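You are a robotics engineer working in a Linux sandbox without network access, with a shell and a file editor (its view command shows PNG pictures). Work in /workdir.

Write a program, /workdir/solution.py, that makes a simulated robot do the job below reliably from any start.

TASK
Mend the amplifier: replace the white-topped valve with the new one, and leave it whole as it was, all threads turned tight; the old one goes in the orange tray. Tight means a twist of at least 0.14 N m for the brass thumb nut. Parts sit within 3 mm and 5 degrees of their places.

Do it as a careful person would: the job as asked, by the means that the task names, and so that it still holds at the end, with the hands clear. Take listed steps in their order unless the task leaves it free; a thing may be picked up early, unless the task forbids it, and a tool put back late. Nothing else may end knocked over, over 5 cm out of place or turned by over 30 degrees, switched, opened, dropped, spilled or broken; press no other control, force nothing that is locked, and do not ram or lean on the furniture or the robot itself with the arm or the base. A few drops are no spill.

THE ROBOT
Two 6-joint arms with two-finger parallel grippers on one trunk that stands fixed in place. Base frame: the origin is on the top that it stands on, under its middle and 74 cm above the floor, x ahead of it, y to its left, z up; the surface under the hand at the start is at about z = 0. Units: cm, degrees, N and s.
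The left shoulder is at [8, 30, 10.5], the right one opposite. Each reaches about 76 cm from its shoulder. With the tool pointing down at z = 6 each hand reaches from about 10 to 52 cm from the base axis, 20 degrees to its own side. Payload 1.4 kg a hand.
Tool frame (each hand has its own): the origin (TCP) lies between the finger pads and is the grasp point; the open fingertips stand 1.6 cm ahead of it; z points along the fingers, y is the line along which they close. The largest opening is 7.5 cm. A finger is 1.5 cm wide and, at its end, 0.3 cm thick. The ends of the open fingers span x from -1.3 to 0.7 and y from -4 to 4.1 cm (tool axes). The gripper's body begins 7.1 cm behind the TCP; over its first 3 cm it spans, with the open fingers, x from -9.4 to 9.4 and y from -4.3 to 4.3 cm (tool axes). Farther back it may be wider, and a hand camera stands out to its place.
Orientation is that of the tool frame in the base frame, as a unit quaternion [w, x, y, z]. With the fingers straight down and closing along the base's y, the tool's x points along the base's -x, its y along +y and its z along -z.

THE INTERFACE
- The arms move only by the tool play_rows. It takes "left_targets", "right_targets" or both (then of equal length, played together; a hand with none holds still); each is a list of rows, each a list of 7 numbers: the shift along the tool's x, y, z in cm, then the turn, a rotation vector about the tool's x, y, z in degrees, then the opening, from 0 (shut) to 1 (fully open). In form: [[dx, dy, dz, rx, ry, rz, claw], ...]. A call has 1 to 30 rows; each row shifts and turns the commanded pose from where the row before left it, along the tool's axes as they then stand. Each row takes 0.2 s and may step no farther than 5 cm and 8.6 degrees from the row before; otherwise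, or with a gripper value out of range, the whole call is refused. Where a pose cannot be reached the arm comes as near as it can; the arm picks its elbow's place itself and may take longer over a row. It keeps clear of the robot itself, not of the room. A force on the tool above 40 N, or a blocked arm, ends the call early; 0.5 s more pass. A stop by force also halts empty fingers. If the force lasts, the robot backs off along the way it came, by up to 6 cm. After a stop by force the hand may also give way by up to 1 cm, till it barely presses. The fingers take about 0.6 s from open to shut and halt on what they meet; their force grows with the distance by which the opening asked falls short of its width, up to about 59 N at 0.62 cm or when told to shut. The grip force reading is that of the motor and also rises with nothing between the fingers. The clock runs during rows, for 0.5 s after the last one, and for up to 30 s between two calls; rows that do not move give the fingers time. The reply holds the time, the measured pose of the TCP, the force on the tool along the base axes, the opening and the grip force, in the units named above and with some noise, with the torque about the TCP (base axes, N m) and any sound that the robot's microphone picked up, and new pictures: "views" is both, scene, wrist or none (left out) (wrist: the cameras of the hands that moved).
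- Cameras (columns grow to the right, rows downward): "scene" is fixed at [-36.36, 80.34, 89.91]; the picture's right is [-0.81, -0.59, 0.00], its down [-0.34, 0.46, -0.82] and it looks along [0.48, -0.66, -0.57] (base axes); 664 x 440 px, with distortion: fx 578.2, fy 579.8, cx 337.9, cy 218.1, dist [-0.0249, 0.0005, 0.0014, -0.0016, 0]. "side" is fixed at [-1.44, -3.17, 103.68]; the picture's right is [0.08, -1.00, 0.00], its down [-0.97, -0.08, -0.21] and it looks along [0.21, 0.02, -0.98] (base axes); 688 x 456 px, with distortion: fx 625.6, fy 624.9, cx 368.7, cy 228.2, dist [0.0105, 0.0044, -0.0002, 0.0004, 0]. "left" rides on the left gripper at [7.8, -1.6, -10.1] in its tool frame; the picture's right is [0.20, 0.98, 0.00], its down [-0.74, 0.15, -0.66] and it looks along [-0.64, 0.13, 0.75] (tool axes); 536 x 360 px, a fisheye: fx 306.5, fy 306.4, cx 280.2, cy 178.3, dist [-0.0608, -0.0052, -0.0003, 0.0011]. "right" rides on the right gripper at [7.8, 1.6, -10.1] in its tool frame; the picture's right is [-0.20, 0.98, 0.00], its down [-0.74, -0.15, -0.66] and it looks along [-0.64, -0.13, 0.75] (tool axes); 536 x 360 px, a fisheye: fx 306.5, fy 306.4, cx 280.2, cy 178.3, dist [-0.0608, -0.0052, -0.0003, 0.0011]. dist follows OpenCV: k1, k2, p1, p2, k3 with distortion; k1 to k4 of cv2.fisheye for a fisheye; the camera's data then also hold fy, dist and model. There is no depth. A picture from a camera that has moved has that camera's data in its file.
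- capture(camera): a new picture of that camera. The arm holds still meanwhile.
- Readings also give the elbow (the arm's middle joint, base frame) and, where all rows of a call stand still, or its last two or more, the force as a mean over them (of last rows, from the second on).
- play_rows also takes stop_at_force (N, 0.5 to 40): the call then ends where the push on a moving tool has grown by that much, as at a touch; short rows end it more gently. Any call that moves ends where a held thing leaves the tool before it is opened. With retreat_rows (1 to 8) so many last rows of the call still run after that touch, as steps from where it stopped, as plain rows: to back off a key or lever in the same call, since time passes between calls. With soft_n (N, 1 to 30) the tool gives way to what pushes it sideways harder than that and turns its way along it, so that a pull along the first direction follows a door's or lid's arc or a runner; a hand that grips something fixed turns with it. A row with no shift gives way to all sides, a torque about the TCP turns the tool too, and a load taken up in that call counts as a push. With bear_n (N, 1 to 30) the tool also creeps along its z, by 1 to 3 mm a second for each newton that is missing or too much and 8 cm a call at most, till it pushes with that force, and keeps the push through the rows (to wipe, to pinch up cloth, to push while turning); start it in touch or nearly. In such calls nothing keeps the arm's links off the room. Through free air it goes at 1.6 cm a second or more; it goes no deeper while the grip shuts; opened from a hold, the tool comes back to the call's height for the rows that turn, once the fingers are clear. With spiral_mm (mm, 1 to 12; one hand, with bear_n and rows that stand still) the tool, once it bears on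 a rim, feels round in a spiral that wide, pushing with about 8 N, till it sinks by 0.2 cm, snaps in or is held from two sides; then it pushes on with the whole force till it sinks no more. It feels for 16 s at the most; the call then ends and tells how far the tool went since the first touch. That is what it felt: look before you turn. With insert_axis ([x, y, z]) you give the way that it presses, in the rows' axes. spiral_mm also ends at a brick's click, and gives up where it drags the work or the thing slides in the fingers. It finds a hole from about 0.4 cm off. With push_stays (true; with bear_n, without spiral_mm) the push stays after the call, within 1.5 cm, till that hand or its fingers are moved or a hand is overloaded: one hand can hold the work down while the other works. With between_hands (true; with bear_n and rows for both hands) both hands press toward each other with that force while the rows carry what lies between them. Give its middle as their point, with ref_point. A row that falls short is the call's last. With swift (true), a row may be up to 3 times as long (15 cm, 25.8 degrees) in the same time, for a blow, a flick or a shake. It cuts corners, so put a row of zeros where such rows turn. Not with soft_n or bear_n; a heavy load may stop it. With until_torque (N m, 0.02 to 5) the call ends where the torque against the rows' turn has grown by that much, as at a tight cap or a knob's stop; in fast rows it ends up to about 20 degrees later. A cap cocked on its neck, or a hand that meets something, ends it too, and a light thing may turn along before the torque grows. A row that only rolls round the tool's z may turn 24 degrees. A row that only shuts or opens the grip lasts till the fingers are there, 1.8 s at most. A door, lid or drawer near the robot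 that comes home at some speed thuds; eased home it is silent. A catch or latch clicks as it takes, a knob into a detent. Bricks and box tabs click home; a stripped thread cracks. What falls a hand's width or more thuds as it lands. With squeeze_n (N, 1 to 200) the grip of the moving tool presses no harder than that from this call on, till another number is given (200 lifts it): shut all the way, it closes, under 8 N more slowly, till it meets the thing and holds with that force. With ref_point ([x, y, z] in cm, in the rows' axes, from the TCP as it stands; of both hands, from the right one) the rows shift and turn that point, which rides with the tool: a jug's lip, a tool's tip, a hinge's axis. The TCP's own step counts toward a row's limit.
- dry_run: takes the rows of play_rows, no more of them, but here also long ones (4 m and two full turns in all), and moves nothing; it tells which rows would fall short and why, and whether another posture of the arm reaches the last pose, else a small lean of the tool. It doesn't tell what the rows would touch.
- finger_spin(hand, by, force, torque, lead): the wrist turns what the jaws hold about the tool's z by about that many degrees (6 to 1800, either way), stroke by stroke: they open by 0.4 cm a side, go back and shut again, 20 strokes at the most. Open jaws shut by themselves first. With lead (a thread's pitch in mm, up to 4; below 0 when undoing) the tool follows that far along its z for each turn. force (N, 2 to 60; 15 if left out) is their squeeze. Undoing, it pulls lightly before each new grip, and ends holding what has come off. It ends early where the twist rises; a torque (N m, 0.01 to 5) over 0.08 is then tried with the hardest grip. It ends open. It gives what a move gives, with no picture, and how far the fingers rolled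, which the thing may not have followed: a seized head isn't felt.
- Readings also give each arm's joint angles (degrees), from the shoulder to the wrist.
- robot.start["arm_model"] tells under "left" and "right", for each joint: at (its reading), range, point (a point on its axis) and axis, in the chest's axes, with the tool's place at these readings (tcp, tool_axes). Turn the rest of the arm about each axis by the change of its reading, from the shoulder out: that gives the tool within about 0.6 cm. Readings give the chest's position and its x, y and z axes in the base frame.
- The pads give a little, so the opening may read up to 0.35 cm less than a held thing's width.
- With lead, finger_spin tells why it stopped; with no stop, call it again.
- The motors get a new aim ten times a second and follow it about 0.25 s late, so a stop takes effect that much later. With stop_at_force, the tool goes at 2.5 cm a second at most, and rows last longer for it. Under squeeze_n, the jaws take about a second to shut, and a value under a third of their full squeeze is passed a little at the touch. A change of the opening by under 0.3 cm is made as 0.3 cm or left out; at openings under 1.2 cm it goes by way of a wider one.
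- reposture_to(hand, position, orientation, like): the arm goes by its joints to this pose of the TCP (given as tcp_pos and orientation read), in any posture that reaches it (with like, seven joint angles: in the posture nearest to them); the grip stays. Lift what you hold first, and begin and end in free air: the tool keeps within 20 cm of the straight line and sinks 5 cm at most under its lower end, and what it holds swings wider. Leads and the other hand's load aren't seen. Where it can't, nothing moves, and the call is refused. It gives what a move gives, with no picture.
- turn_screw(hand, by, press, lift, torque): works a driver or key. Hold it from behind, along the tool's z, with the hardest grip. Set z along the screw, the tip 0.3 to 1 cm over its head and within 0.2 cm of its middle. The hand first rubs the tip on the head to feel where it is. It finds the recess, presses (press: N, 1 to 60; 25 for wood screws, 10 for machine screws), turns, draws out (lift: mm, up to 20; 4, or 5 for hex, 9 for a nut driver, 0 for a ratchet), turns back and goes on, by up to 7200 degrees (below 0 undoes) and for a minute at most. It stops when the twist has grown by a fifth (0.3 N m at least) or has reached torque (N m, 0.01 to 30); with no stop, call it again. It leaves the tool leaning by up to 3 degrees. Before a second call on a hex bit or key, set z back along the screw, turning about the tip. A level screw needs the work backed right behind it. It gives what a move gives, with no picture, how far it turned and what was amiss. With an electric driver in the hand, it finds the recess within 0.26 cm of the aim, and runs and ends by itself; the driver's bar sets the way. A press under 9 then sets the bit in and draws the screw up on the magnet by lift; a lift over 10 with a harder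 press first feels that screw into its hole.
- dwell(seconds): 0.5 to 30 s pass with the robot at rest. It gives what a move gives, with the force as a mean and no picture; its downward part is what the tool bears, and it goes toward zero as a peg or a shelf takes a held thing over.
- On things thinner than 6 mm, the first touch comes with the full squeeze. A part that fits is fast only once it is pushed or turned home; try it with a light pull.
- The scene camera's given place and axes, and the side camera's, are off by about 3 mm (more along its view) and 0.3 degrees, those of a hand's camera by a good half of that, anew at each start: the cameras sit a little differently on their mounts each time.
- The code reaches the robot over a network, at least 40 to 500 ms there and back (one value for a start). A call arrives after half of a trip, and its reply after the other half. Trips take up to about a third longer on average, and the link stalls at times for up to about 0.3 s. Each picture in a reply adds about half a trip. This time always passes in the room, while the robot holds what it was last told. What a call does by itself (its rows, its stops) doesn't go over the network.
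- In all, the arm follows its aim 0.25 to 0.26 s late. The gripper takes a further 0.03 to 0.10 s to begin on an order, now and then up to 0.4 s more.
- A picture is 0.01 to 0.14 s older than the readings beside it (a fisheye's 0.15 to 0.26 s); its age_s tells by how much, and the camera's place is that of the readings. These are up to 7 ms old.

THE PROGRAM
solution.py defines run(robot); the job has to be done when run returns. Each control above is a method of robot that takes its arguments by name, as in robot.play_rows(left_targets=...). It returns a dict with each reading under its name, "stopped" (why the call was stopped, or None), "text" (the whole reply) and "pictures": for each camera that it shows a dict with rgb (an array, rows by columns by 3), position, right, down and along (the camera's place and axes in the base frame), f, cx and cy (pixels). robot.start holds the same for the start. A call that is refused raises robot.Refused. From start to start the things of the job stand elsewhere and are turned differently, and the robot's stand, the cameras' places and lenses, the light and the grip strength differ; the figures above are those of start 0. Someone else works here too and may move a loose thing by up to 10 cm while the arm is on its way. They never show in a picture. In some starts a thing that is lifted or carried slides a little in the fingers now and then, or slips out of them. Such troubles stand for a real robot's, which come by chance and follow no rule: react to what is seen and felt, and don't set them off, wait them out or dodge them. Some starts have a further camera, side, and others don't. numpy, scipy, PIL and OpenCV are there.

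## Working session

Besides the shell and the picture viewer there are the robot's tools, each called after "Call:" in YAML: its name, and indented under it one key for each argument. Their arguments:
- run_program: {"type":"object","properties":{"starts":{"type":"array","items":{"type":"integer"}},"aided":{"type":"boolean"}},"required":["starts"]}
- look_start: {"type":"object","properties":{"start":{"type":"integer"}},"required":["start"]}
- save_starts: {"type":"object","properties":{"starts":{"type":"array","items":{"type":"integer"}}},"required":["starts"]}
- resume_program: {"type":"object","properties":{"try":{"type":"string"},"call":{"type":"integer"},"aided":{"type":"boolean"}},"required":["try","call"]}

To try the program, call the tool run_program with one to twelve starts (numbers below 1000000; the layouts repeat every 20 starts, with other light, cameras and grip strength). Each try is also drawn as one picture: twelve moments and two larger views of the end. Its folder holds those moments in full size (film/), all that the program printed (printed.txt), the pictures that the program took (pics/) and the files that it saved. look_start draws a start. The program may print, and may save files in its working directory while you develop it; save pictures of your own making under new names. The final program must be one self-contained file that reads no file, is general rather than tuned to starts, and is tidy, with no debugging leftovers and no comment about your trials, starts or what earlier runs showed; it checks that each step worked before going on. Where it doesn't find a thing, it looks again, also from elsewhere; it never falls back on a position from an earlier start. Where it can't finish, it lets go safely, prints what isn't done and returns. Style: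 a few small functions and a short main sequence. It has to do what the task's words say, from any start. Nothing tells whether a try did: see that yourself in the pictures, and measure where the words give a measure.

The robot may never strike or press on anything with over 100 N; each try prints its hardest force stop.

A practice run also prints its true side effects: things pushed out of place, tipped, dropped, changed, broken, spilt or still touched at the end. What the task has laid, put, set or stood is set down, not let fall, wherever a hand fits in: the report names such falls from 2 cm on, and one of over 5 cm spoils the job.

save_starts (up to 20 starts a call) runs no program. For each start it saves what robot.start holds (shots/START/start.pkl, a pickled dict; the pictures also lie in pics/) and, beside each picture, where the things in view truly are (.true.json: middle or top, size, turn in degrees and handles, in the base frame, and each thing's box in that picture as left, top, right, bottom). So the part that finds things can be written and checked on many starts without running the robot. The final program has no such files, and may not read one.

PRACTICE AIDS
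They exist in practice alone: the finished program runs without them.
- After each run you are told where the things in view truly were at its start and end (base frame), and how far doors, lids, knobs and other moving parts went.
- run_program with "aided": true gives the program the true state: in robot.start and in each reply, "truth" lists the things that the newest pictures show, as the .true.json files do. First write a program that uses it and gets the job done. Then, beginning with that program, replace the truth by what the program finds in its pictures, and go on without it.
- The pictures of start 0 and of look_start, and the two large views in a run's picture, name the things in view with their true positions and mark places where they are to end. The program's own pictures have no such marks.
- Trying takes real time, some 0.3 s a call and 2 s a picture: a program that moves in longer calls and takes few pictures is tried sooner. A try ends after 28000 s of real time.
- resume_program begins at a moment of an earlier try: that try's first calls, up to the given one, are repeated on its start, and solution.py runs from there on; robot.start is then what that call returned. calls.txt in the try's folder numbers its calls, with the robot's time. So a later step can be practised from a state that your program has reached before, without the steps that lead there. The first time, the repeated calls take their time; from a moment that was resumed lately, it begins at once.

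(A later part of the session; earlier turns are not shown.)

```bash
cd /workdir; cat src/b_shapes.py src/c_vision.py
```

```text
# ---------------------------------------------------------------- models of the things

COLOURS = {"table": (165, 150, 125), "maroon": (100, 55, 58), "black": (58, 58, 57), "metal": (165, 165, 165),
           "white": (175, 173, 165), "brass": (170, 130, 30), "wood": (160, 112, 68), "orange": (185, 78, 22),
           "brown": (48, 36, 32), "glass": (110, 102, 88), "getter": (45, 44, 46), "hole": (70, 60, 58),
           "bore": (75, 52, 26), "ivory": (175, 173, 165)}
SHINY = ["metal", "getter", "brass"]


class Solid:
    """A convex piece of a thing. Only a `seen` one gives outlines, only a `hard` one is an obstacle."""

    def __init__(self, points, colour, seen=True, hard=True):
        points = np.asarray(points, float)
        hull = ConvexHull(points)
        self.planes, face = np.unique(hull.equations.round(5) + 0.0, axis=0, return_inverse=True)
        face = face.ravel()
        edges = [(*np.delete(hull.simplices[i], k), face[i], face[j])
                 for i, row in enumerate(hull.neighbors) for k, j in enumerate(row) if face[i] < face[j]]
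        self.ends, self.faces = points[np.array(edges)[:, :2]], np.array(edges)[:, 2:]
        self.centre = points.mean(0)
        self.radius = norm(points - self.centre).max()
        self.points, self.colour, self.seen, self.hard = points, colour, seen, hard

    def outline(self, eye, spacing):
        """Points on the silhouette and the direction of the edge at each."""
        facing = (self.planes @ [*eye, 1] > 0)[self.faces]
        a, b = self.ends[facing[:, 0] != facing[:, 1]].transpose(1, 0, 2)
        reach = np.cumsum(norm(b - a))
        if not len(reach):
            return a, a
        n = int(max(6, reach[-1] / spacing))
        at = (np.arange(n) + 0.5) * reach[-1] / n
        k = np.searchsorted(reach, at)
        along = unit(b - a)[k]
        return b[k] - along * (reach[k] - at)[:, None], along

    def depth(self, eye, rays):
        """How far along each ray the solid is met (inf where it is missed)."""
        out = np.full(len(rays), np.inf)
        towards = self.centre - eye
        near = towards @ towards - (rays @ towards) ** 2 < self.radius ** 2
        slope = rays[near] @ self.planes[:, :3].T + 1e-12
        t = -(self.planes @ [*eye, 1]) / slope
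        enter, leave = np.where(slope < 0, t, 0).max(1), np.where(slope > 0, t, np.inf).min(1)
        out[near] = np.where((enter < leave) & (enter > 0), enter, np.inf)
        return out

    def distance(self, points):
        return (points @ self.planes[:, :3].T + self.planes[:, 3]).max(-1)


def box(xs, ys, zs, bevel=0.0):
    corners = np.array(list(itertools.product(xs, ys, zs)), float)
    inward = np.sign(corners.mean(0) - corners) * bevel
    return np.vstack([corners + inward * (1 - axis) for axis in np.eye(3)])


def lathe(profile, x=0.0, y=0.0, sides=20):
    """A round body from (radius, z) pairs."""
    a = np.arange(sides) * 2 * np.pi / sides
    grow = 1 + (np.pi / sides) ** 2 / 3
    return np.vstack([np.c_[x + r * grow * np.cos(a), y + r * grow * np.sin(a), np.full(sides, z)] for r, z in profile])


def rod(radius, low, high, x=0.0, y=0.0, sides=20):
    return lathe([(radius, low), (radius, high)], x, y, sides)


# The amplifier's frame lies on the table under the middle socket: x along the row of valves, y to the back.
# The guard's frame lies on its top, a nut's on its underside, a valve's at its pin tips with x to its mark.
SOCKETS, STUDS = (-5.0, 0.0, 5.0), (-9.7, 9.7)
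SEAT_Z, CHASSIS_Z, TRANSFORMER_Z, GUARD_Z, STUD_Z = 4.0, 5.0, 9.93, 14.8, 16.0
PIN_LENGTH, GUARD_DEPTH, NUT_HEIGHT, HOLDER_Z, TRAY_FLOOR = 1.4, 1.4, 1.46, 3.4, 0.4
PINS = (0.6, 0), (0, 0.8), (-1, 0), (0, -0.8)


def amplifier_solids():
    solids = [Solid(box((-11.45, 11.45), (-3.755, 10.165), (0.49, CHASSIS_Z), 0.1), "maroon"),
              Solid(rod(1.28, 5, 9.12, 0, 7.67, 12), "metal", seen=False),
              Solid(rod(1.28, 9.12, 9.13, 0, 7.67), "metal", hard=False),
              Solid(box((7.6, 9.8), (-5.7, -3.8), (1.6, 3.8)), "black", seen=False)]
    for x in (-6, 6):
        solids.append(Solid(box((x - 2.94, x + 2.94), (5.35, 9.65), (4.8, TRANSFORMER_Z), 0.2), "black"))
    for x in STUDS:
        solids += [Solid(rod(0.59, 5, 14.6, x, 0, 12), "metal"), Solid(rod(0.25, 14.6, STUD_Z, x, 0, 10), "metal")]
    for x in SOCKETS:
        solids += [Solid(rod(1.78, 5, 5.39, x), "ivory", hard=False),
                   Solid(box((x - 0.15, x + 0.15), (-2.95, -2.1), (5, 5.02)), "ivory", hard=False)]
        solids += [Solid(rod(0.24, 5.39, 5.4, x + b, -a, 10), "hole", hard=False) for a, b in PINS]
    return solids


def guard_solids():
    solids = [Solid(box((-11, 11), (-2.6, 2.6), (-0.2, 0)), "metal")]
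    solids += [Solid(box((-11, 11), (s * 2.6, s * 2.4), (-GUARD_DEPTH, -0.1)), "metal") for s in (-1, 1)]
    holes = [(1.4 * i, 1.2 * j) for i in range(-5, 6) for j in (-1, 0, 1)] + [(x, 0) for x in STUDS]
    faces = (0, "hole"), (-0.21, "table")
    return solids + [Solid(rod(0.335, z, z + 0.01, x, y, 10), colour, hard=False) for x, y in holes for z, colour in faces]


def nut_solids():
    return [Solid(rod(1.055, 0.4, NUT_HEIGHT), "brass"), Solid(rod(0.6, 0, 0.4), "brass"),
            Solid(rod(0.31, -0.01, NUT_HEIGHT + 0.01, sides=10), "bore", hard=False)]


def valve_solids(top):
    dome = [(1.42, 6.62)] + [(1.42 * np.cos(a), 8.1 + 1.52 * np.sin(a)) for a in np.radians([0, 20, 40, 60, 82])]
    solids = [Solid(rod(1.485, PIN_LENGTH, 3.8), "brown"), Solid(rod(1.38, 3.8, 6.62, sides=12), "glass", seen=False),
              Solid(lathe(dome, sides=16), top, seen=top != "glass"),
              Solid(box((1.48, 1.52), (-0.125, 0.125), (1.8, 3.2)), "ivory", hard=False)]
    pin = [(0.08, 0), (0.16, 0.2), (0.16, PIN_LENGTH)]
    return solids + [Solid(lathe(pin, x, y, 8), "brass", seen=False, hard=False) for x, y in PINS]


def holder_solids():
    return [Solid(rod(3.4, 0, HOLDER_Z, sides=28), "wood"), Solid(rod(1.58, HOLDER_Z, HOLDER_Z + 0.01), "bore", hard=False)]


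def tray_solids():
    rim = np.vstack([lathe([(0.9, 0), (1.05, 2.8)], x, y, 16) for x in (-3.2, 3.2) for y in (-5.2, 5.2)])
    rim = np.vstack([rim, box((-3.8, 3.8), (-5.8, 5.8), (0, 2.8))])
    walls = [rim[rim @ outward > 0.99] for s in (-1, 1) for outward in ((s / 3.8, 0, 0), (0, s / 5.8, 0))]
    return [Solid(points, "orange") for points in walls + [box((-3.8, 3.8), (-5.8, 5.8), (0, TRAY_FLOOR))]]


@functools.cache
def hand_solids(width):
    tip = [(0.55, 0, 1.57), (0.55, 0.31, 1.57), (-0.7, 0, 1.55), (-0.7, 0.25, 1.55)]
    waist = [(0.555, 0.1, -1.08), (0.555, 0.76, -1.08), (-2.93, 0.065, -1.08), (-2.93, 0.5, -1.08)]
    root = [(0.555, 0.3, -5), (0.555, 2.38, -5), (-5.35, 0.275, -3.6), (-5.35, 1, -3.6)]
    heel = [(1, 0.3, -7), (1, 2.7, -7), (1, 2.7, -5.2), (-7, 0.3, -7), (-7, 0.3, -4.8), (-7, 2.5, -7)]
    fingers = [Solid((np.array(points) + [0, width / 2, 0]) * [1, s, 1], "black", seen)
               for points, seen in ((tip + waist, True), (waist + root, True), (root + heel, False)) for s in (-1, 1)]
    return fingers + [Solid(box((-9.4, 1.2), (-6, 6), (-9.3, -6.3)), "black", seen=False)]


def hand_balls(width, camera_y):
    """Balls (x, y, z, radius) that fill a hand, in the tool frame."""
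    finger = [(0.4, 1.45, 0.2), (-0.7, 1.45, 0.2), (0.4, 0.3, 0.35), (-1.1, 0.3, 0.35), (0.3, -1.2, 0.5), (-1.9, -1.2, 0.5),
              (0, -2.7, 0.8), (-2.9, -2.7, 0.8), (-0.3, -4.3, 1.2), (-4.5, -4.5, 1.1), (-0.4, -6, 1.45), (-3, -6, 1.45),
              (-6.3, -5.8, 1.3), (-8.5, -6.3, 1.3)]
    balls = [(x, s * (width / 2 + r), z, r) for x, z, r in finger for s in (-1, 1)]
    balls += [(x, y, -8.4, 1.7) for x in (-8, -4.4, -0.7) for y in (-3, 0, 3)]
    balls += [(-4.4, 0, z, 3.3) for z in (-11.5, -15, -18.5)] + [(-8.3, 0, -10.3, 1.5)]
    return np.array(balls + [(x, camera_y * x / 8, -12.3, 1.1) for x in (1.5, 3.5, 5.5)] + [(8.7, camera_y, -11.5, 2.3)])


# ---------------------------------------------------------------- seeing

GAMMA = 2.0


class Belief:
    """The joint Gaussian estimate of all errors, in blocks of six numbers."""

    def __init__(self):
        self.mean, self.cov = np.zeros(0), np.zeros((0, 0))

    def add(self, sigma):
        block = np.arange(6) + len(self.mean)
        self.mean, self.cov = np.pad(self.mean, (0, 6)), np.pad(self.cov, (0, 6))
        self.forget(block, sigma)
        return block

    def forget(self, block, sigma, keep=0.0):
        """Keep only a share of what is known of a block; the rest is drawn anew with this spread."""
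        keep = np.broadcast_to(keep, 6)
        self.mean[block] *= keep
        self.cov[block] *= keep[:, None]
        self.cov[:, block] *= keep
        self.loosen(block, sigma * np.sqrt(1 - keep ** 2))

    def loosen(self, block, sigma, axes=np.eye(6)):
        self.cov[np.ix_(block, block)] += axes * np.square(sigma) @ axes.T + 1e-8 * np.eye(6)

    def save(self):
        return self.mean.copy(), self.cov.copy()

    def restore(self, saved):
        self.mean, self.cov = saved[0].copy(), saved[1].copy()


class Thing:
    """A rigid thing, placed in the base frame or on a parent (another thing or a hand)."""

    def __init__(self, name, solids, belief, **traits):
        self.name, self.solids, self.belief = name, solids, belief
        self.block, self.local, self.parent = belief.add(np.zeros(6)), None, None
        self.round, self.keyed, self.cast, self.seat, self.last = False, False, 0, None, pose((10, 0, 0))
        self.__dict__.update(traits)

    def put(self, local, sigma=np.zeros(6), parent=None):
        self.local, self.parent = local, parent
        self.belief.forget(self.block, np.zeros(6))
        self.loosen(sigma)

    def twin(self, belief):
        """A copy in another belief, which stays where this thing now is."""
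        return Thing(self.name, self.solids, belief, round=self.round, local=self.pose())

    def move_to(self, parent, sigma):
        """From now on the thing rides on this parent."""
        self.put(inv(parent.pose()) @ self.pose() if parent else self.pose(), sigma, parent)

    def loosen(self, sigma, frame=None):
        """Allow for an unknown shift and turn about the axes of a frame (by default the thing's own)."""
        D = np.eye(4) if frame is None else inv(self.pose()) @ frame
        axes = np.kron(np.eye(2), D[:3, :3])
        axes[:3, 3:] = np.radians(np.cross(D[:3, 3], D[:3, :3].T).T)
        axes[5] *= not self.round
        self.belief.loosen(self.block, sigma, axes)

    def relative(self, x=None):
        error = (self.belief.mean if x is None else x)[self.block]
        return self.local @ pose(error[:3], error[3:])

    def pose(self, x=None):
        return self.parent.pose(x) @ self.relative(x) if self.parent else self.relative(x)

    def corners(self):
        return np.vstack([solid.points for solid in self.solids])

    def middle(self):
        return apply(self.pose(), (self.corners().min(0) + self.corners().max(0)) / 2)

    def waver(self):
        """By how many degrees the turn of the thing is in doubt."""
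        draws = np.random.default_rng(0).multivariate_normal(self.belief.mean, self.belief.cov, 30, check_valid="ignore")
        return np.std([rotvec(inv(self.pose()) @ self.pose(x)) for x in draws])

    def blocks(self):
        return [*self.block, *(self.parent.blocks() if self.parent else [])]


def tones(rgb):
    """Brightness, redness and yellowness on a log scale, where differences do not depend on light and cast."""
    r, g, b = np.moveaxis(np.log(np.asarray(rgb, np.float32) + 14), -1, 0)
    return np.stack([(r + g + b) * 0.1, r - g, g - b], -1)


def sample(image, uv):
    flat = uv.reshape(len(uv), -1, 2).astype(np.float32)
    values = cv2.remap(image, flat, None, cv2.INTER_LINEAR, borderMode=cv2.BORDER_REPLICATE)
    return values.reshape(uv.shape[:-1] + image.shape[2:])


class View:
    """A picture, its lens, the camera (a Thing) that took it and the balls (x, y, z, radius) that stand in its way."""

    def __init__(self, picture, camera, balls):
        rgb = np.asarray(picture["rgb"], np.float32)
        self.tones = tones(cv2.GaussianBlur(rgb, (0, 0), 0.6)) - camera.cast
        self.light = cv2.GaussianBlur((rgb / 255) ** GAMMA, (0, 0), 0.6)
        self.size = np.array(rgb.shape[1::-1])
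        self.focal = np.array([picture["f"], picture.get("fy", picture["f"])])
        self.middle = np.array([picture["cx"], picture["cy"]])
        self.dist = np.asarray(picture.get("dist", np.zeros(5)), float)
        self.fisheye = picture.get("model") == "fisheye"
        self.camera, self.eye = camera, camera.pose()
        self.centres, self.radii = apply(inv(self.eye), balls[:, :3]), balls[:, 3]

    def pixels(self, points):
        """Pixels of points given in the camera's frame."""
        k, flat = self.dist, points[..., :2]
        if self.fisheye:
            t = np.arctan2(norm(flat), points[..., 2])[..., None]
            xy = unit(flat) * t * np.polyval([*k[3::-1], 1], np.minimum(t * t, 3))
        else:
            xy = flat / np.maximum(points[..., 2:], 1e-3)
            r = np.minimum(np.sum(xy * xy, -1, keepdims=True), 2)
            xy = xy * (np.polyval([k[4], k[1], k[0], 1], r) + 2 * (xy @ k[[3, 2]])[..., None]) + r * k[[3, 2]]
        return xy * self.focal + self.middle

    def rays(self, uv):
        K = np.array([[self.focal[0], 0, self.middle[0]], [0, self.focal[1], self.middle[1]], [0, 0, 1]])
        undistort = cv2.fisheye.undistortPoints if self.fisheye else cv2.undistortPoints
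        xy = undistort(np.asarray(uv, float).reshape(-1, 1, 2), K, self.dist)[:, 0]
        return unit(np.c_[xy, np.ones(len(xy))])

    def shows(self, uv, border=4):
        inside = ((uv > border) & (uv < self.size - 1 - border)).all(-1)
        return inside & (norm((uv - self.middle) / self.focal) < 0.93)

    def probe(self, image, points):
        """What an image of this view holds at points of the room, and whether they lie in it."""
        uv = self.pixels(apply(inv(self.eye), points))
        return sample(image, uv), self.shows(uv)


def first_hits(view, things, uv):
    """For each pixel the nearest solid (None for the table or an arm) and its distance."""
    rays, eye = view.rays(uv), view.camera.pose()
    along = rays @ view.centres.T
    blocked = (along > 0) & (norm(view.centres) ** 2 - along ** 2 < view.radii ** 2)
    solids, depths = [None], [np.where(blocked, along, 1e4).min(1)]
    for thing in things:
        C = inv(thing.pose()) @ eye
        local = rays @ C[:3, :3].T
        for solid in thing.solids:
            solids.append(solid)
            depths.append(solid.depth(C[:3, 3], local))
    return np.array(solids, object)[np.argmin(depths, 0)], np.min(depths, 0)


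class Outline:
    """The visible outline of some things in a view, with the change of colour expected across it."""

    def __init__(self, view, things, scene):
        self.view, self.things = view, list(things)
        rows = []
        for k, thing in enumerate(things):
            C = inv(view.camera.pose()) @ thing.pose()
            eye = inv(C)[:3, 3]
            for solid in (s for s in thing.solids if s.seen):
                points, along = solid.outline(eye, 4 * norm(solid.centre - eye) / view.focal[0])
                uv = view.pixels(apply(C, np.stack([points, points + along * 0.01, points * 0.99 + solid.centre * 0.01])))
                out = unit(uv[1] - uv[0])[:, ::-1] * [1, -1]
                out *= np.sign(np.sum(out * (uv[0] - uv[2]), 1))[:, None]
                rows.append((points, uv[0], out, np.full(len(out), k), np.full(len(out), solid), norm(points - eye)))
        points, uv, out, owner, solid, depth = map(np.concatenate, zip(*rows))
        keep = view.shows(uv) & (view.focal[0] * np.array([s.radius for s in solid]) > 2 * depth)
        hit, far = first_hits(view, scene, np.clip(np.vstack([uv - out * 0.7, uv + out * 2]), 0, view.size))
        (inner, outer), far = hit.reshape(2, -1), far[len(uv):]
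        inside = np.array([s.colour for s in solid])
        outside = np.array([s.colour if s else "table" for s in outer])
        jump = tones([COLOURS[c] for c in inside]) - tones([COLOURS[c] for c in outside])
        keep &= (inner == solid) & (norm(jump) > 0.1) & (outside != "glass") & (far > depth - 1)
        self.points, self.out, self.owner = points[keep], out[keep], owner[keep]
        self.jump, self.shiny = jump[keep], (np.isin(inside, SHINY) | np.isin(outside, SHINY))[keep]

    def pixels(self, x=None):
        to_camera = inv(self.view.camera.pose(x))
        T = np.array([to_camera @ thing.pose(x) for thing in self.things])[self.owner]
        return self.view.pixels(np.einsum("nij,nj->ni", T[:, :3, :3], self.points) + T[:, :3, 3])

    def jacobian(self, x, free):
        uv = self.pixels(x)
        return uv, np.stack([self.pixels(x + 1e-3 * step) - uv for step in np.eye(len(x))[free]], -1) * 1e3

    def agreement(self, image, uv, gap):
        """How well (0 to 1) the colours to both sides of the pixels uv[..., point, :] fit the outline."""
        seen = sample(image, uv - self.out * gap) - sample(image, uv + self.out * gap)
        size = np.maximum(norm(self.jump), 0.1)
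        along = np.sum(seen * self.jump, -1) / size
        fit = along * np.abs(along) / (norm(seen) + 1e-6) / size
        return np.clip(np.where(self.shiny, np.maximum(fit, np.minimum(norm(seen) * 3, 0.5)), fit) * 1.4, 0, 1)

    def edges(self, uv, reach):
        """The offset in pixels from each point to the fitting edge nearby, and the trust in it."""
        offsets = np.arange(-reach - 0.5, reach + 0.6, 0.5)
        line = uv + offsets[:, None, None] * self.out
        slope = norm(sample(self.view.light, line + self.out * 0.7) - sample(self.view.light, line - self.out * 0.7))
        before, here, after = slope[:-2], slope[1:-1], slope[2:]
        trust = self.agreement(self.view.tones, line[1:-1], 1.6) * here / (here + 0.012) * (here >= before) * (here > after)
        best = (trust * here ** 0.3 * np.exp(-(offsets[1:-1, None] / reach) ** 2)).argmax(0), np.arange(len(uv))
        peak = 0.25 * (after - before)[best] / np.maximum((2 * here - before - after)[best], 1e-3)
        return offsets[1:-1][best[0]] + np.clip(peak, -0.25, 0.25), trust[best]


def search(outline, belief, free, rounds=7, tries=500):
    """Move the estimate to where the outline fits best, by ever narrower random draws from the prior."""
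    uv, J = outline.jacobian(belief.mean, free)
    root = np.linalg.cholesky(belief.cov[np.ix_(free, free)] + 1e-9 * np.eye(len(free)))
    _, gain, modes = np.linalg.svd(J.reshape(-1, len(free)) @ root / np.sqrt(len(uv)), full_matrices=False)
    basis = root @ modes[gain > 1].T
    if gain[0] < 1.5:
        return
    moves, gain = (J @ basis).reshape(-1, basis.shape[1]).T, gain[gain > 1]
    rng, elite = np.random.default_rng(0), np.zeros((1, len(gain)))
    for spread in np.geomspace(1.3 * gain[0], 0.8, rounds):
        blur = np.clip(spread / 3, 1, 4)
        draws = elite[rng.integers(len(elite), size=tries)] + rng.normal(size=(tries, len(gain))) * np.minimum(spread / gain, 1.3)
        draws = np.vstack([elite, draws])
        image = cv2.GaussianBlur(outline.view.tones, (0, 0), blur * 0.7)
        score = outline.agreement(image, uv + (draws @ moves).reshape(len(draws), -1, 2), 1.5 * blur).mean(1)
        elite = draws[np.argsort(0.002 * np.sum(draws ** 2, 1) - score)[:12]]
    belief.mean[free] += basis @ elite[0]


def fit(view, things, scene, belief):
    """Update the belief from one view. Returns for each thing the share of its outline found, and its length.

    Blur makes a thing look a little larger or smaller all round, so that part of the misses is not used.
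    """
    outline = Outline(view, things, scene)
    free = np.unique(view.camera.blocks() + [i for thing in things for i in thing.blocks()])
    prior, P = belief.mean.copy(), belief.cov[:, free]
    if len(outline.owner) >= 8:
        search(outline, belief, free)
    for reach, tolerance, renew in ((4, 2.0, True), (2.5, 1.0, False), (2, 0.6, True)):
        outline = Outline(view, things, scene) if renew else outline
        if len(outline.owner) < 8:
            belief.mean = prior
            return [(0.0, 0)] * len(things)
        uv, J = outline.jacobian(belief.mean, free)
        H = np.einsum("ni,nik->nk", outline.out, J)
        miss, trust = outline.edges(uv, reach)
        wanted = miss + H @ (belief.mean - prior)[free]
        for _ in range(5):
            weights = (outline.owner == np.arange(len(things))[:, None]) * trust / (1 + (miss / tolerance) ** 2) ** 2
            weighted = H.T * weights.sum(0) - (weights @ H).T / (weights.sum(1) + 1) @ weights
            gain = P @ inv(np.eye(len(free)) + weighted @ H @ P[free])
            belief.mean = prior + gain @ weighted @ wanted
            miss = wanted - H @ (belief.mean - prior)[free]
    shrink = gain @ weighted @ H @ P.T
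    belief.cov = belief.cov - (shrink + shrink.T) / 2
    found = (np.abs(miss) < 1) & (trust > 0.2)
    view.dots = outline.pixels().astype(np.float32), found  # DEV
    lengths = np.bincount(outline.owner, minlength=len(things))
    return [(found[outline.owner == k].sum() / max(1, n), n) for k, n in enumerate(lengths)]
```

```bash
cd /workdir; cat runs/035_start148/pics/412_left.json; sed -n '385,432p' runs/035_start148/calls.txt | cut -c1-260; ls runs/035_start148/pics | sed -n '1,400p' | grep png | tr '\n' ' '
```

```text
{"position": [19.57, 4.16, 16.64], "right": [-0.3775, 0.3956, -0.8373], "down": [0.3699, 0.8933, 0.2553], "along": [0.849, -0.2135, -0.4835], "f": 306.5, "cx": 280.2, "cy": 178.3, "fy": 306.4, "dist": [-0.0608, -0.0052, -0.0003, 0.0011], "model": "fisheye", "age_s": 0.194}385 733.4 s play_rows
386 737.8 s play_rows
387 737.9 s capture
388 738.2 s capture
389 739.5 s reposture_to
390 741.0 s play_rows
391 745.2 s play_rows
392 745.3 s capture
393 745.4 s capture
394 745.7 s capture
395 745.9 s capture
396 747.5 s capture
397 747.8 s capture
398 753.7 s play_rows
399 753.8 s capture
400 756.2 s play_rows
401 756.2 s capture
402 762.6 s play_rows
403 767.0 s play_rows
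404 767.1 s capture
405 767.4 s capture
406 768.6 s reposture_to
407 770.2 s play_rows
408 774.7 s play_rows
409 774.7 s capture
410 774.8 s capture
411 776.5 s play_rows
412 776.5 s capture
413 776.7 s capture
414 778.4 s capture
415 778.6 s capture
416 783.9 s play_rows
417 784.0 s capture
418 786.2 s play_rows
419 786.3 s capture
420 792.2 s play_rows
421 796.6 s play_rows
422 796.7 s capture
423 797.1 s capture
424 798.3 s reposture_to
425 799.8 s play_rows
426 804.3 s play_rows
427 804.4 s capture
428 804.5 s capture
429 804.8 s capture
430 805.0 s capture
431 806.6 s capture
432 806.9 s capture
000_left.png 000_right.png 000_scene.png 000_side.png 006_scene.png 007_side.png 008_scene.png 009_side.png 012_right.png 015_right.png 017_right.png 021_left.png 024_left.png 026_left.png 027_scene.png 028_side.png 030_left.png 034_right.png 038_left.png 041_left.png 045_right.png 050_left.png 054_right.png 057_right.png 061_right.png 063_right.png 067_left.png 068_scene.png 069_side.png 073_left.png 076_left.png 082_left.png 090_left.png 099_left.png 108_left.png 116_left.png 124_left.png 132_left.png 140_left.png 148_left.png 156_left.png 164_left.png 172_left.png 180_left.png 188_left.png 195_left.png 203_left.png 205_left.png 210_left.png 211_scene.png 212_side.png 215_right.png 218_right.png 222_right.png 229_right.png 235_right.png 242_right.png 248_right.png 255_right.png 261_right.png 268_right.png 276_right.png 283_right.png 290_right.png 296_right.png 303_right.png 309_right.png 315_right.png 322_right.png 328_right.png 335_right.png 339_right.png 345_right.png 346_scene.png 347_side.png 350_left.png 353_left.png 357_left.png 359_left.png 364_left.png 365_scene.png 366_side.png 369_right.png 370_scene.png 371_side.png 374_left.png 377_left.png 386_left.png 388_left.png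 389_left.png 394_scene.png 395_side.png 396_scene.png 397_side.png 398_scene.png 399_side.png 401_right.png 403_right.png 405_right.png 408_right.png 411_left.png 412_left.png 417_scene.png 418_side.png 419_scene.png 420_side.png 421_scene.png 422_side.png 424_right.png 426_right.png 429_left.png 430_left.png 434_scene.png 435_side.png 436_scene.png 437_side.png 438_scene.png 439_side.png 441_right.png 443_right.png 446_left.png 447_left.png 451_scene.png 452_side.png 454_scene.png 455_side.png 456_scene.png 457_side.png 459_right.png 461_right.png 464_left.png 465_left.png 469_scene.png 470_side.png 471_scene.png 472_side.png 473_scene.png 474_side.png 476_right.png 478_right.png 480_right.png 483_left.png 484_left.png 488_scene.png 489_side.png 490_scene.png 491_side.png 492_scene.png 493_side.png 495_right.png 497_right.png 500_left.png 501_left.png 505_scene.png 506_side.png 508_scene.png 509_side.png 510_scene.png 511_side.png 513_right.png 515_right.png 518_left.png 519_left.png 520_scene.png 521_side.png 523_left.png 528_scene.png 529_side.png 531_left.png 533_left.png 535_left.png 538_right.png 
```

```bash
cd /workdir; cat src/a_geom.py src/d_kin.py src/e_arm.py
```

```text
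"""Replace the white-topped valve of the amplifier.

Every thing has a model of convex solids. Its outline is fitted to the pictures by a Kalman filter that also
learns how far the arms and the cameras are from their readings. Units: cm, degrees, N.
"""
import contextlib
import copy
import functools
import itertools

import cv2
import numpy as np
from scipy import ndimage
from scipy.spatial import ConvexHull
from scipy.spatial.transform import Rotation

UP = np.array([0.0, 0.0, 1.0])


class Failed(Exception):
    """A step did not work."""


# ---------------------------------------------------------------- geometry

def pose(p=(0, 0, 0), r=(0, 0, 0)):
    """A 4 x 4 pose from a position and a rotation vector or matrix."""
    T = np.eye(4)
    T[:3, :3] = r if np.ndim(r) == 2 else cv2.Rodrigues(np.radians(np.asarray(r, float)))[0]
    T[:3, 3] = p
    return T


def random_poses(rng, count, low=0, high=0):
    """Poses turned any way, with positions between two corners."""
    T = np.tile(np.eye(4), (count, 1, 1))
    T[:, :3, :3], T[:, :3, 3] = Rotation.random(count, rng).as_matrix(), rng.uniform(low, high, (count, 3))
    return T


def inv(T):
    return np.linalg.inv(T)


def norm(v):
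    return np.linalg.norm(v, axis=-1)


def unit(v):
    return np.asarray(v, float) / (norm(v)[..., None] + 1e-12)


def rotvec(T):
    return Rotation.from_matrix(T[..., :3, :3]).as_rotvec(degrees=True)


def apply(T, points):
    """Points moved by a pose, or by each of many poses."""
    return np.asarray(points, float) @ np.swapaxes(T[..., :3, :3], -1, -2) + (T[:3, 3] if T.ndim == 2 else T[..., None, :3, 3])


def raised(T, height):
    return pose(UP * height) @ T


def turned(angle):
    return pose(r=UP * angle)


def heading(v):
    return np.degrees(np.arctan2(v[1], v[0]))


lean = lambda T: np.degrees(np.arccos(np.clip(T[2, 2], -1, 1)))  # DEV
def angle_about(axis, a, b):
    return np.degrees(np.arctan2(np.cross(a, b) @ axis, np.sum(a * b, -1) - (a @ axis) * (b @ axis)))


def between(A, B, step=0.5, turn=3.0):
    """Poses on the straight way from A (left out) to B."""
    shift, spin = B[:3, 3] - A[:3, 3], rotvec(inv(A) @ B)
    n = int(np.ceil(max(1, norm(shift) / step, norm(spin) / turn)))
    return np.array([pose(shift * k / n) @ A @ pose(r=spin * k / n) for k in range(1, n + 1)])


# ---------------------------------------------------------------- the arms

JOINTS = [0, 1, 3, 4, 5, 6]


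class Chain:
    """Kinematics of an arm; all methods take many postures or poses at once."""

    def __init__(self, start, side):
        model = start["arm_model"][side]
        chest = pose(start["chest position"], np.transpose(start["chest axes"]))
        self.at = np.array(model["at"])[JOINTS]
        self.low, self.high = np.array(model["range"])[JOINTS].T
        self.points = apply(chest, np.array(model["point"])[JOINTS])
        self.axes = unit(np.array(model["axis"])[JOINTS] @ chest[:3, :3].T)
        self.home = chest @ pose(model["tcp"], Rotation.from_matrix(np.transpose(model["tool_axes"])).as_matrix())
        self.twists = np.zeros((6, 4, 4))
        self.twists[:, :3, :3] = np.cross(np.eye(3), self.axes[:, None])
        self.twists[:, :3, 3] = np.cross(self.points, self.axes)
        self.wrist = self.points[5] + self.axes[5] * ((self.points[4] - self.points[5]) @ self.axes[5])

    def turn(self, joint, angle):
        a, twist = np.radians(angle)[..., None, None], self.twists[joint]
        return np.eye(4) + np.sin(a) * twist + (1 - np.cos(a)) * (twist @ twist)

    def links(self, q):
        """The displacement of each link from the posture of the model."""
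        turns = self.turn(slice(None), q - self.at)
        return list(itertools.accumulate(np.moveaxis(turns, -3, 0), np.matmul))

    def tool(self, q):
        return self.links(q)[5] @ self.home

    def solve(self, T):
        """Joint angles for tool poses, whatever the joints' ranges; nan where the arm is too short."""
        p, (swing, pitch, _, _, yaw, roll) = self.points, self.axes
        G = T @ inv(self.home)
        d0 = angle_about(swing, self.wrist - p[0], (G @ [*self.wrist, 1])[..., :3] - p[0])
        G = self.turn(0, -d0) @ G
        pointing, rest = G[..., :3, :3] @ roll, angle_about(yaw, pitch, roll)
        d4 = np.sign(rest) * np.degrees(np.arccos(np.clip(pointing @ pitch, -1, 1))) - rest
        total = angle_about(pitch, self.turn(4, d4)[..., :3, :3] @ roll, pointing)
        hand = self.turn(3, total) @ self.turn(4, d4)
        d5 = angle_about(roll, yaw, (inv(hand) @ G)[..., :3, :3] @ yaw)
        reach = (G @ inv(hand @ self.turn(5, d5)) @ [*p[3], 1])[..., :3] - p[1]
        upper, fore = p[2] - p[1], p[3] - p[2]
        cosine = (norm(reach) ** 2 - upper @ upper - fore @ fore) / (2 * norm(upper) * norm(fore))
        d2 = np.degrees(np.arccos(np.where(np.abs(cosine) < 1, cosine, np.nan))) - angle_about(pitch, upper, fore)
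        d1 = angle_about(pitch, upper + self.turn(2, d2)[..., :3, :3] @ fore, reach)
        return self.at + np.stack([d0, d1, d2, total - d1 - d2, d4, d5], -1)

    def room(self, q):
        """Degrees left to the nearest end of a joint."""
        return np.nan_to_num(np.minimum(q - self.low, self.high - q).min(-1), nan=-99)

    def balls(self, q):
        """Balls that fill the arm from its foot to its wrist; the first seven are the foot and the upper arm."""
        p, links = self.points, self.links(q)
        across = unit(np.cross(p[3] - p[2], self.axes[1]))
        spots = [(0, p[0] - UP * 2, 5.5)] + [(1, p[1] + (p[2] - p[1]) * t, 5 - t * (t < 1)) for t in np.linspace(0, 1, 6)]
        spots += [(2, p[2] + (p[3] - p[2]) * t + across * 6 * (1 - t), 4) for t in np.linspace(0, 1, 6)]
        spots += [(3, self.wrist + unit(p[4] - self.wrist) * 6, 4)]
        centres = np.stack([(links[k] @ [*point, 1])[..., :3] for k, point, _ in spots], -2)
        return centres, np.array([radius for _, _, radius in spots])


OPEN = 7.5
FRICTION = np.array([0.3, 0.45, 0.5, 0.45, 0.5, 0.3])
STIFFNESS = np.array([1.45, 1.45, 1.45, 0.155, 0.155, 0.14])
PLAY = np.full(6, 0.15)
REST = np.array([15.0, -20.0, 75.0, 75.0, 90.0, 0.0])
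MAST = np.array([(0, 0, 2, 5.4), (0, 0, 7.5, 4.8)] + [(0.5 - 0.36 * h, 0, 7.3 + h, 3.2) for h in range(4, 50, 3)])
PLINTH = np.array([(4, y, -5, 7.5) for y in range(-24, 25, 4)])


def tool_pose(reading, side):
    return pose(reading[side + "_tcp_pos"], Rotation.from_quat(np.roll(reading[side + "_orientation"], -1)).as_matrix())


def camera_pose(picture):
    axes = np.transpose([picture["right"], picture["down"], picture["along"]])
    return pose(picture["position"], Rotation.from_matrix(axes).as_matrix())


def gaps(a, a_radii, b, b_radii):
    """The least gap between two sets of balls."""
    squares = np.sum(a * a, -1)[..., None] + np.sum(b * b, -1)[..., None, :] - 2 * a @ np.swapaxes(b, -1, -2)
    return (np.sqrt(np.abs(squares)) - a_radii[:, None] - b_radii).min((-1, -2))


class Arm:
    """An arm with its hand and camera. Poses are true ones; joint angles are as the motors read them."""

    def __init__(self, world, side):
        start, belief = world.robot.start, world.belief
        self.world, self.side, self.chain = world, side, Chain(start, side)
        self.offset, self.play = belief.add(np.array([1.2, 1.2, 1.2, 2, 2, 2])), belief.add(PLAY)
        self.foot, self.camera, self.hand = (Thing(name, [], belief) for name in ("foot", side, "hand"))
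        self.foot.put(pose(self.chain.points[0]), [0.7, 0.7, 0.5, 0.4, 0.4, 0.1])
        self.camera.put(inv(tool_pose(start, side)) @ camera_pose(start["pictures"][side]), np.full(6, 0.18), self)
        self.hand.put(np.eye(4), parent=self)
        self.command, self.bias, self.opening = tool_pose(start, side), np.zeros(6), OPEN
        self.aim = self.joints = self.chain.solve(self.command)
        self.held, self.adrift = None, False
        self.update()

    def read(self, name):
        return np.asarray(self.world.reading[f"{self.side}_{name}"], float)

    def update(self):
        """Take in a new reading; what was known of the joints' play fades as they move."""
        before, self.joints = self.joints, self.chain.solve(tool_pose(self.world.reading, self.side))
        self.world.belief.forget(self.play, PLAY, 0.95 * np.exp(-np.abs(self.joints - before).max() / 40))
        self.world.belief.loosen(self.offset, 0.004 * np.sqrt(np.abs(self.joints - before)))
        self.hand.solids = hand_solids(round(float(self.read("gripper_width")), 1))

    def check_hold(self):
        if self.held and self.read("gripper_width") < self.held.width - 0.8:
            thing, self.held, self.adrift = self.held, None, True
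            thing.move_to(None, FLAT)
            raise Failed(f"the {thing.name} slipped out of the fingers")

    def blocks(self):
        return [*self.offset, *self.play, *self.foot.block]

    def pose(self, x=None):
        return self.tool(x=x)

    def tool(self, q=None, x=None):
        x = self.world.belief.mean if x is None else x
        q = self.joints if q is None else q
        return self.foot.pose(x) @ inv(self.foot.local) @ self.chain.tool(q + x[self.offset] + x[self.play])

    def solve(self, T):
        x = self.world.belief.mean
        return self.chain.solve(self.foot.local @ inv(self.foot.pose()) @ T) - x[self.offset] - x[self.play]

    def bulk(self, width=None):
        return hand_balls(self.read("gripper_width") if width is None else width, self.camera.local[1, 3])

    def limbs(self, q=None):
        return np.column_stack(self.chain.balls(self.joints if q is None else q))

    def filled(self, q=None):
        """Balls that fill this arm and its hand; the fingers come first."""
        return np.vstack([np.c_[apply(self.tool(q), self.bulk()[:, :3]), self.bulk()[:, 3] + 0.6], self.limbs(q)])

    def clearance(self, q, balls, ignore, other, table=1):
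        """For each posture the least gap from the hand (these balls) and the arm to the room and the robot."""
        hand, radii = apply(self.tool(q), balls[:, :3]), balls[:, 3]
        limbs, sizes = self.chain.balls(q)
        moving, fixed = (np.concatenate([hand, limbs[:, 9:]], 1), np.r_[radii, sizes[9:]]), np.vstack([MAST, PLINTH, other])
        return np.minimum.reduce([(self.world.distance(moving[0], ignore) - moving[1]).min(1),
                                  (self.world.distance(limbs[:, 2:13], ignore, clutter=False) - sizes[2:13] - 1).min(1),
                                  (moving[0][..., 2] - moving[1]).min(1) * table,
                                  gaps(hand, radii, limbs[:, :7], sizes[:7]), gaps(*moving, fixed[:, :3], fixed[:, 3])])

    def margin(self, T, width=None, ignore=(), other=None):
        """For tool poses: the clearance, negative out of reach. The other arm is at rest, or else fills the given balls."""
        other = self.world.other(self).filled(REST) if other is None else other
        q = self.solve(np.reshape(T, (-1, 4, 4)))
        margin = np.minimum(self.chain.room(q) - 1.5, 30) / 2
        reached = np.flatnonzero(margin > 0)
        for some in (reached[k:k + 1000] for k in range(0, len(reached), 1000)):
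            margin[some] = np.minimum(margin[some] + 0.2, self.clearance(q[some], self.bulk(width), ignore, other, table=4))
        return margin.reshape(np.shape(T)[:-2])

    def route(self, goal, wanted):
        """Postures that lead to the goal, keeping the wanted clearance away from the ends (RRT-connect)."""
        start, rng = self.joints, self.world.rng
        ends, balls, load = np.array([start, goal]), self.bulk(max(self.opening, self.read("gripper_width"))), self.held
        if load:
            balls = np.vstack([balls, np.c_[apply(load.relative(), load.balls[:, :3]), load.balls[:, 3]]])
        clearance = functools.partial(self.clearance, balls=balls, ignore=[load], other=self.world.other(self).filled())
        slack = clearance(ends) - 0.1

        def free(a, b):
            q = np.linspace(a, b, int(np.abs(b - a).max() / 1.5) + 2)
            needed = np.minimum(wanted, (slack + 0.03 * wanted * np.abs(q[:, None] - ends).max(-1)).min(1))
            return all((clearance(q[k::4]) >= needed[k::4]).all() for k in range(min(4, len(q))))

        def upwards(path):
            new = self.solve(raised(self.tool(path[-1]), 2.5))
            rises = len(path) < 6 and self.chain.room(new) > 0 and norm(new - path[-1]) < 25 and free(path[-1], new)
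            return [path] + (upwards(path + [new]) if rises else [])

        trees = [upwards([start]), upwards([goal])]
        for k in range(1200):
            tree, other = trees[k % 2], trees[1 - k % 2]
            path = tree[rng.integers(len(tree))]
            if k:
                step = rng.normal(size=6) * [12, 8, 8, 10, 12, 20] + (REST - path[-1]) * [0, 0.4, 0.6, 0.3, 0.3, 0]
                new = np.clip(path[-1] + step * rng.uniform(0.1, 1.3), self.chain.low + 2, self.chain.high - 2)
                if abs(new[4] - 90) > 70 or not free(path[-1], new):
                    continue
                path = path + [new]
                tree.append(path)
            back = min(other, key=lambda p: norm(p[-1] - path[-1]) * rng.uniform(1, 1.5))
            if free(path[-1], back[-1]):
                path = (path + back[::-1])[::1 - 2 * (k % 2)]
                short = [0]
                while short[-1] < len(path) - 1:
                    i = short[-1]
                    short.append(next(j for j in range(len(path) - 1, i, -1) if j == i + 1 or free(path[i], path[j])))
                return [path[i] for i in short]
        return None

    def run_rows(self, postures, **options):
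        """Send postures as rows, ahead of each joint by its friction. Returns False if the robot ended them early."""
        self.regain_command()
        last, commands = self.joints, []
        ahead = self.chain.solve(self.command) - self.bias - last
        for q in postures:
            ahead = np.clip(ahead + 4 * (q - last), -FRICTION, FRICTION)
            commands.append(q + self.bias + ahead)
            self.aim = last = q
        poses = self.chain.tool(np.clip(commands, self.chain.low, self.chain.high))
        poses = np.vstack([between(a, b, 4.9, 25 if "swift" in options else 8.55) for a, b in zip([self.command, *poses], poses)])
        for first in range(0, len(poses), 30):
            part = poses[first:first + 30]
            steps = inv(np.array([self.command, *part[:-1]])) @ part
            rows = np.c_[steps[:, :3, 3], rotvec(steps), np.full(len(steps), self.opening / OPEN)]
            reply = self.world.call("play_rows", **{self.side + "_targets": rows.tolist()}, **options)
            self.command = part[-1]
            if reply["stopped"] or "out of reach" in reply["text"]:
                self.aim, self.adrift = self.joints, True
                return False
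        return True

    def regain_command(self):
        """After a stop the robot's commanded pose is unknown: set it to the measured one."""
        if self.adrift:
            self.command = tool_pose(self.world.reading, self.side)
            with contextlib.suppress(self.world.robot.Refused):
                self.world.call("reposture_to", hand=self.side, position=self.read("tcp_pos").tolist(),
                                orientation=self.read("orientation").tolist(), like=self.read("joint angles").tolist())
                self.adrift = False

    def travel(self, goal):
        """Go to a posture on a way that is clear of everything."""
        if np.abs(goal - self.joints).max() < 1:
            return
        path = self.route(goal, 2.0) or self.route(goal, 0.8) or self.route(goal, 0.4)
        if path is None:
            raise Failed(f"no free way for the {self.side} arm")
        dense = np.vstack([np.linspace(a, b, 60) for a, b in zip(path, path[1:])])
        steps = inv(self.tool(dense[:-1])) @ self.tool(dense[1:])
        cost = np.r_[0, np.cumsum(np.maximum(norm(steps[:, :3, 3]) / 2.5, norm(rotvec(steps)) / 8) + 1e-6)]
        n = int(cost[-1]) + 3
        pace = np.cumsum(np.minimum(np.minimum(np.arange(n) + 1, n - np.arange(n)) / 3, 1))
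        rows = np.transpose([np.interp(pace / pace[-1] * cost[-1], cost, joint) for joint in dense.T])
        if not self.run_rows([*rows, goal]):
            raise Failed(f"the {self.side} arm was stopped on its way")

    def retreat(self):
        """Draw the hand out of a tight spot by the freest short way, then go to rest."""
        if np.abs(self.joints - REST).max() > 2:
            T, self.adrift = self.tool(), True
            ways = np.array([between(T, pose(way * 2.5) @ T @ pose(r=(0, -tilt, 0)), 0.51, 9)
                             for way in (UP, -T[:3, 2], T[:3, 0], -T[:3, 0]) for tilt in (0, 10, 20)])
            margins = np.minimum(self.margin(ways, ignore=[self.held], other=self.world.other(self).filled()), 2)
            self.run_rows(self.solve(ways[np.argmax(margins.sum(1) - 0.2 * np.arange(len(ways)))]))
            self.travel(REST)

    def slide(self, T, step=0.6, **options):
        """Move the tool straight to a pose."""
        postures = self.solve(between(self.tool(), T, step, 4))
        if self.chain.room(postures).min() < -2:
            raise Failed(f"the {self.side} arm does not reach")
        return self.run_rows(postures, **options)

    def settle(self, T, point=(0, 0, 1), within=0.08, tries=6):
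        """Bring a point of the tool exactly to where it lies at a nearby pose, learning the joints' sag."""
        for _ in range(tries):
            if not self.slide(T):
                raise Failed(f"the {self.side} arm was stopped")
            miss = apply(self.tool(), point) - apply(T, point)
            if norm(miss * [1, 1, 0.6]) < within:
                break
            self.bias = np.clip(self.bias + 0.5 * (self.aim - self.joints), -1.2, 1.2)
        if norm(miss) > 0.7:
            self.bias *= 0
            raise Failed(f"the {self.side} arm is held up")

    def levers(self, q, point):
        """How far (m) a point of the tool moves along the base axes for a radian of each joint."""
        q = q[..., None, :]
        return ((self.tool(q + np.eye(6) * 0.01) - self.tool(q)) @ [*point, 1])[..., :3] / np.radians(1)

    def side_force(self, T):
        """For tool poses: the sideways force that the soft joints add to each newton of a pull straight up."""
        levers = self.levers(np.nan_to_num(self.solve(T)), PAD)
        force = np.linalg.pinv(np.swapaxes(levers, -1, -2) / STIFFNESS @ levers)[..., 2]
        return norm(force[..., :2]) / force[..., 2]

    def press(self, T, point, force):
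        """Aim at a pose and bear upwards with this force (N) at a point of the tool, allowing for the soft joints."""
        q = self.solve(T)
        return self.run_rows(np.linspace(self.aim, q + force * self.levers(q, point)[:, 2] / STIFFNESS, 4)[1:])

    def jaws(self, opening, squeeze=200):
        self.opening = opening
        if self.world.call("play_rows", **{self.side + "_targets": [[0] * 6 + [opening / OPEN]]}, squeeze_n=squeeze)["stopped"]:
            self.adrift = True
        return float(self.read("gripper_width"))
```

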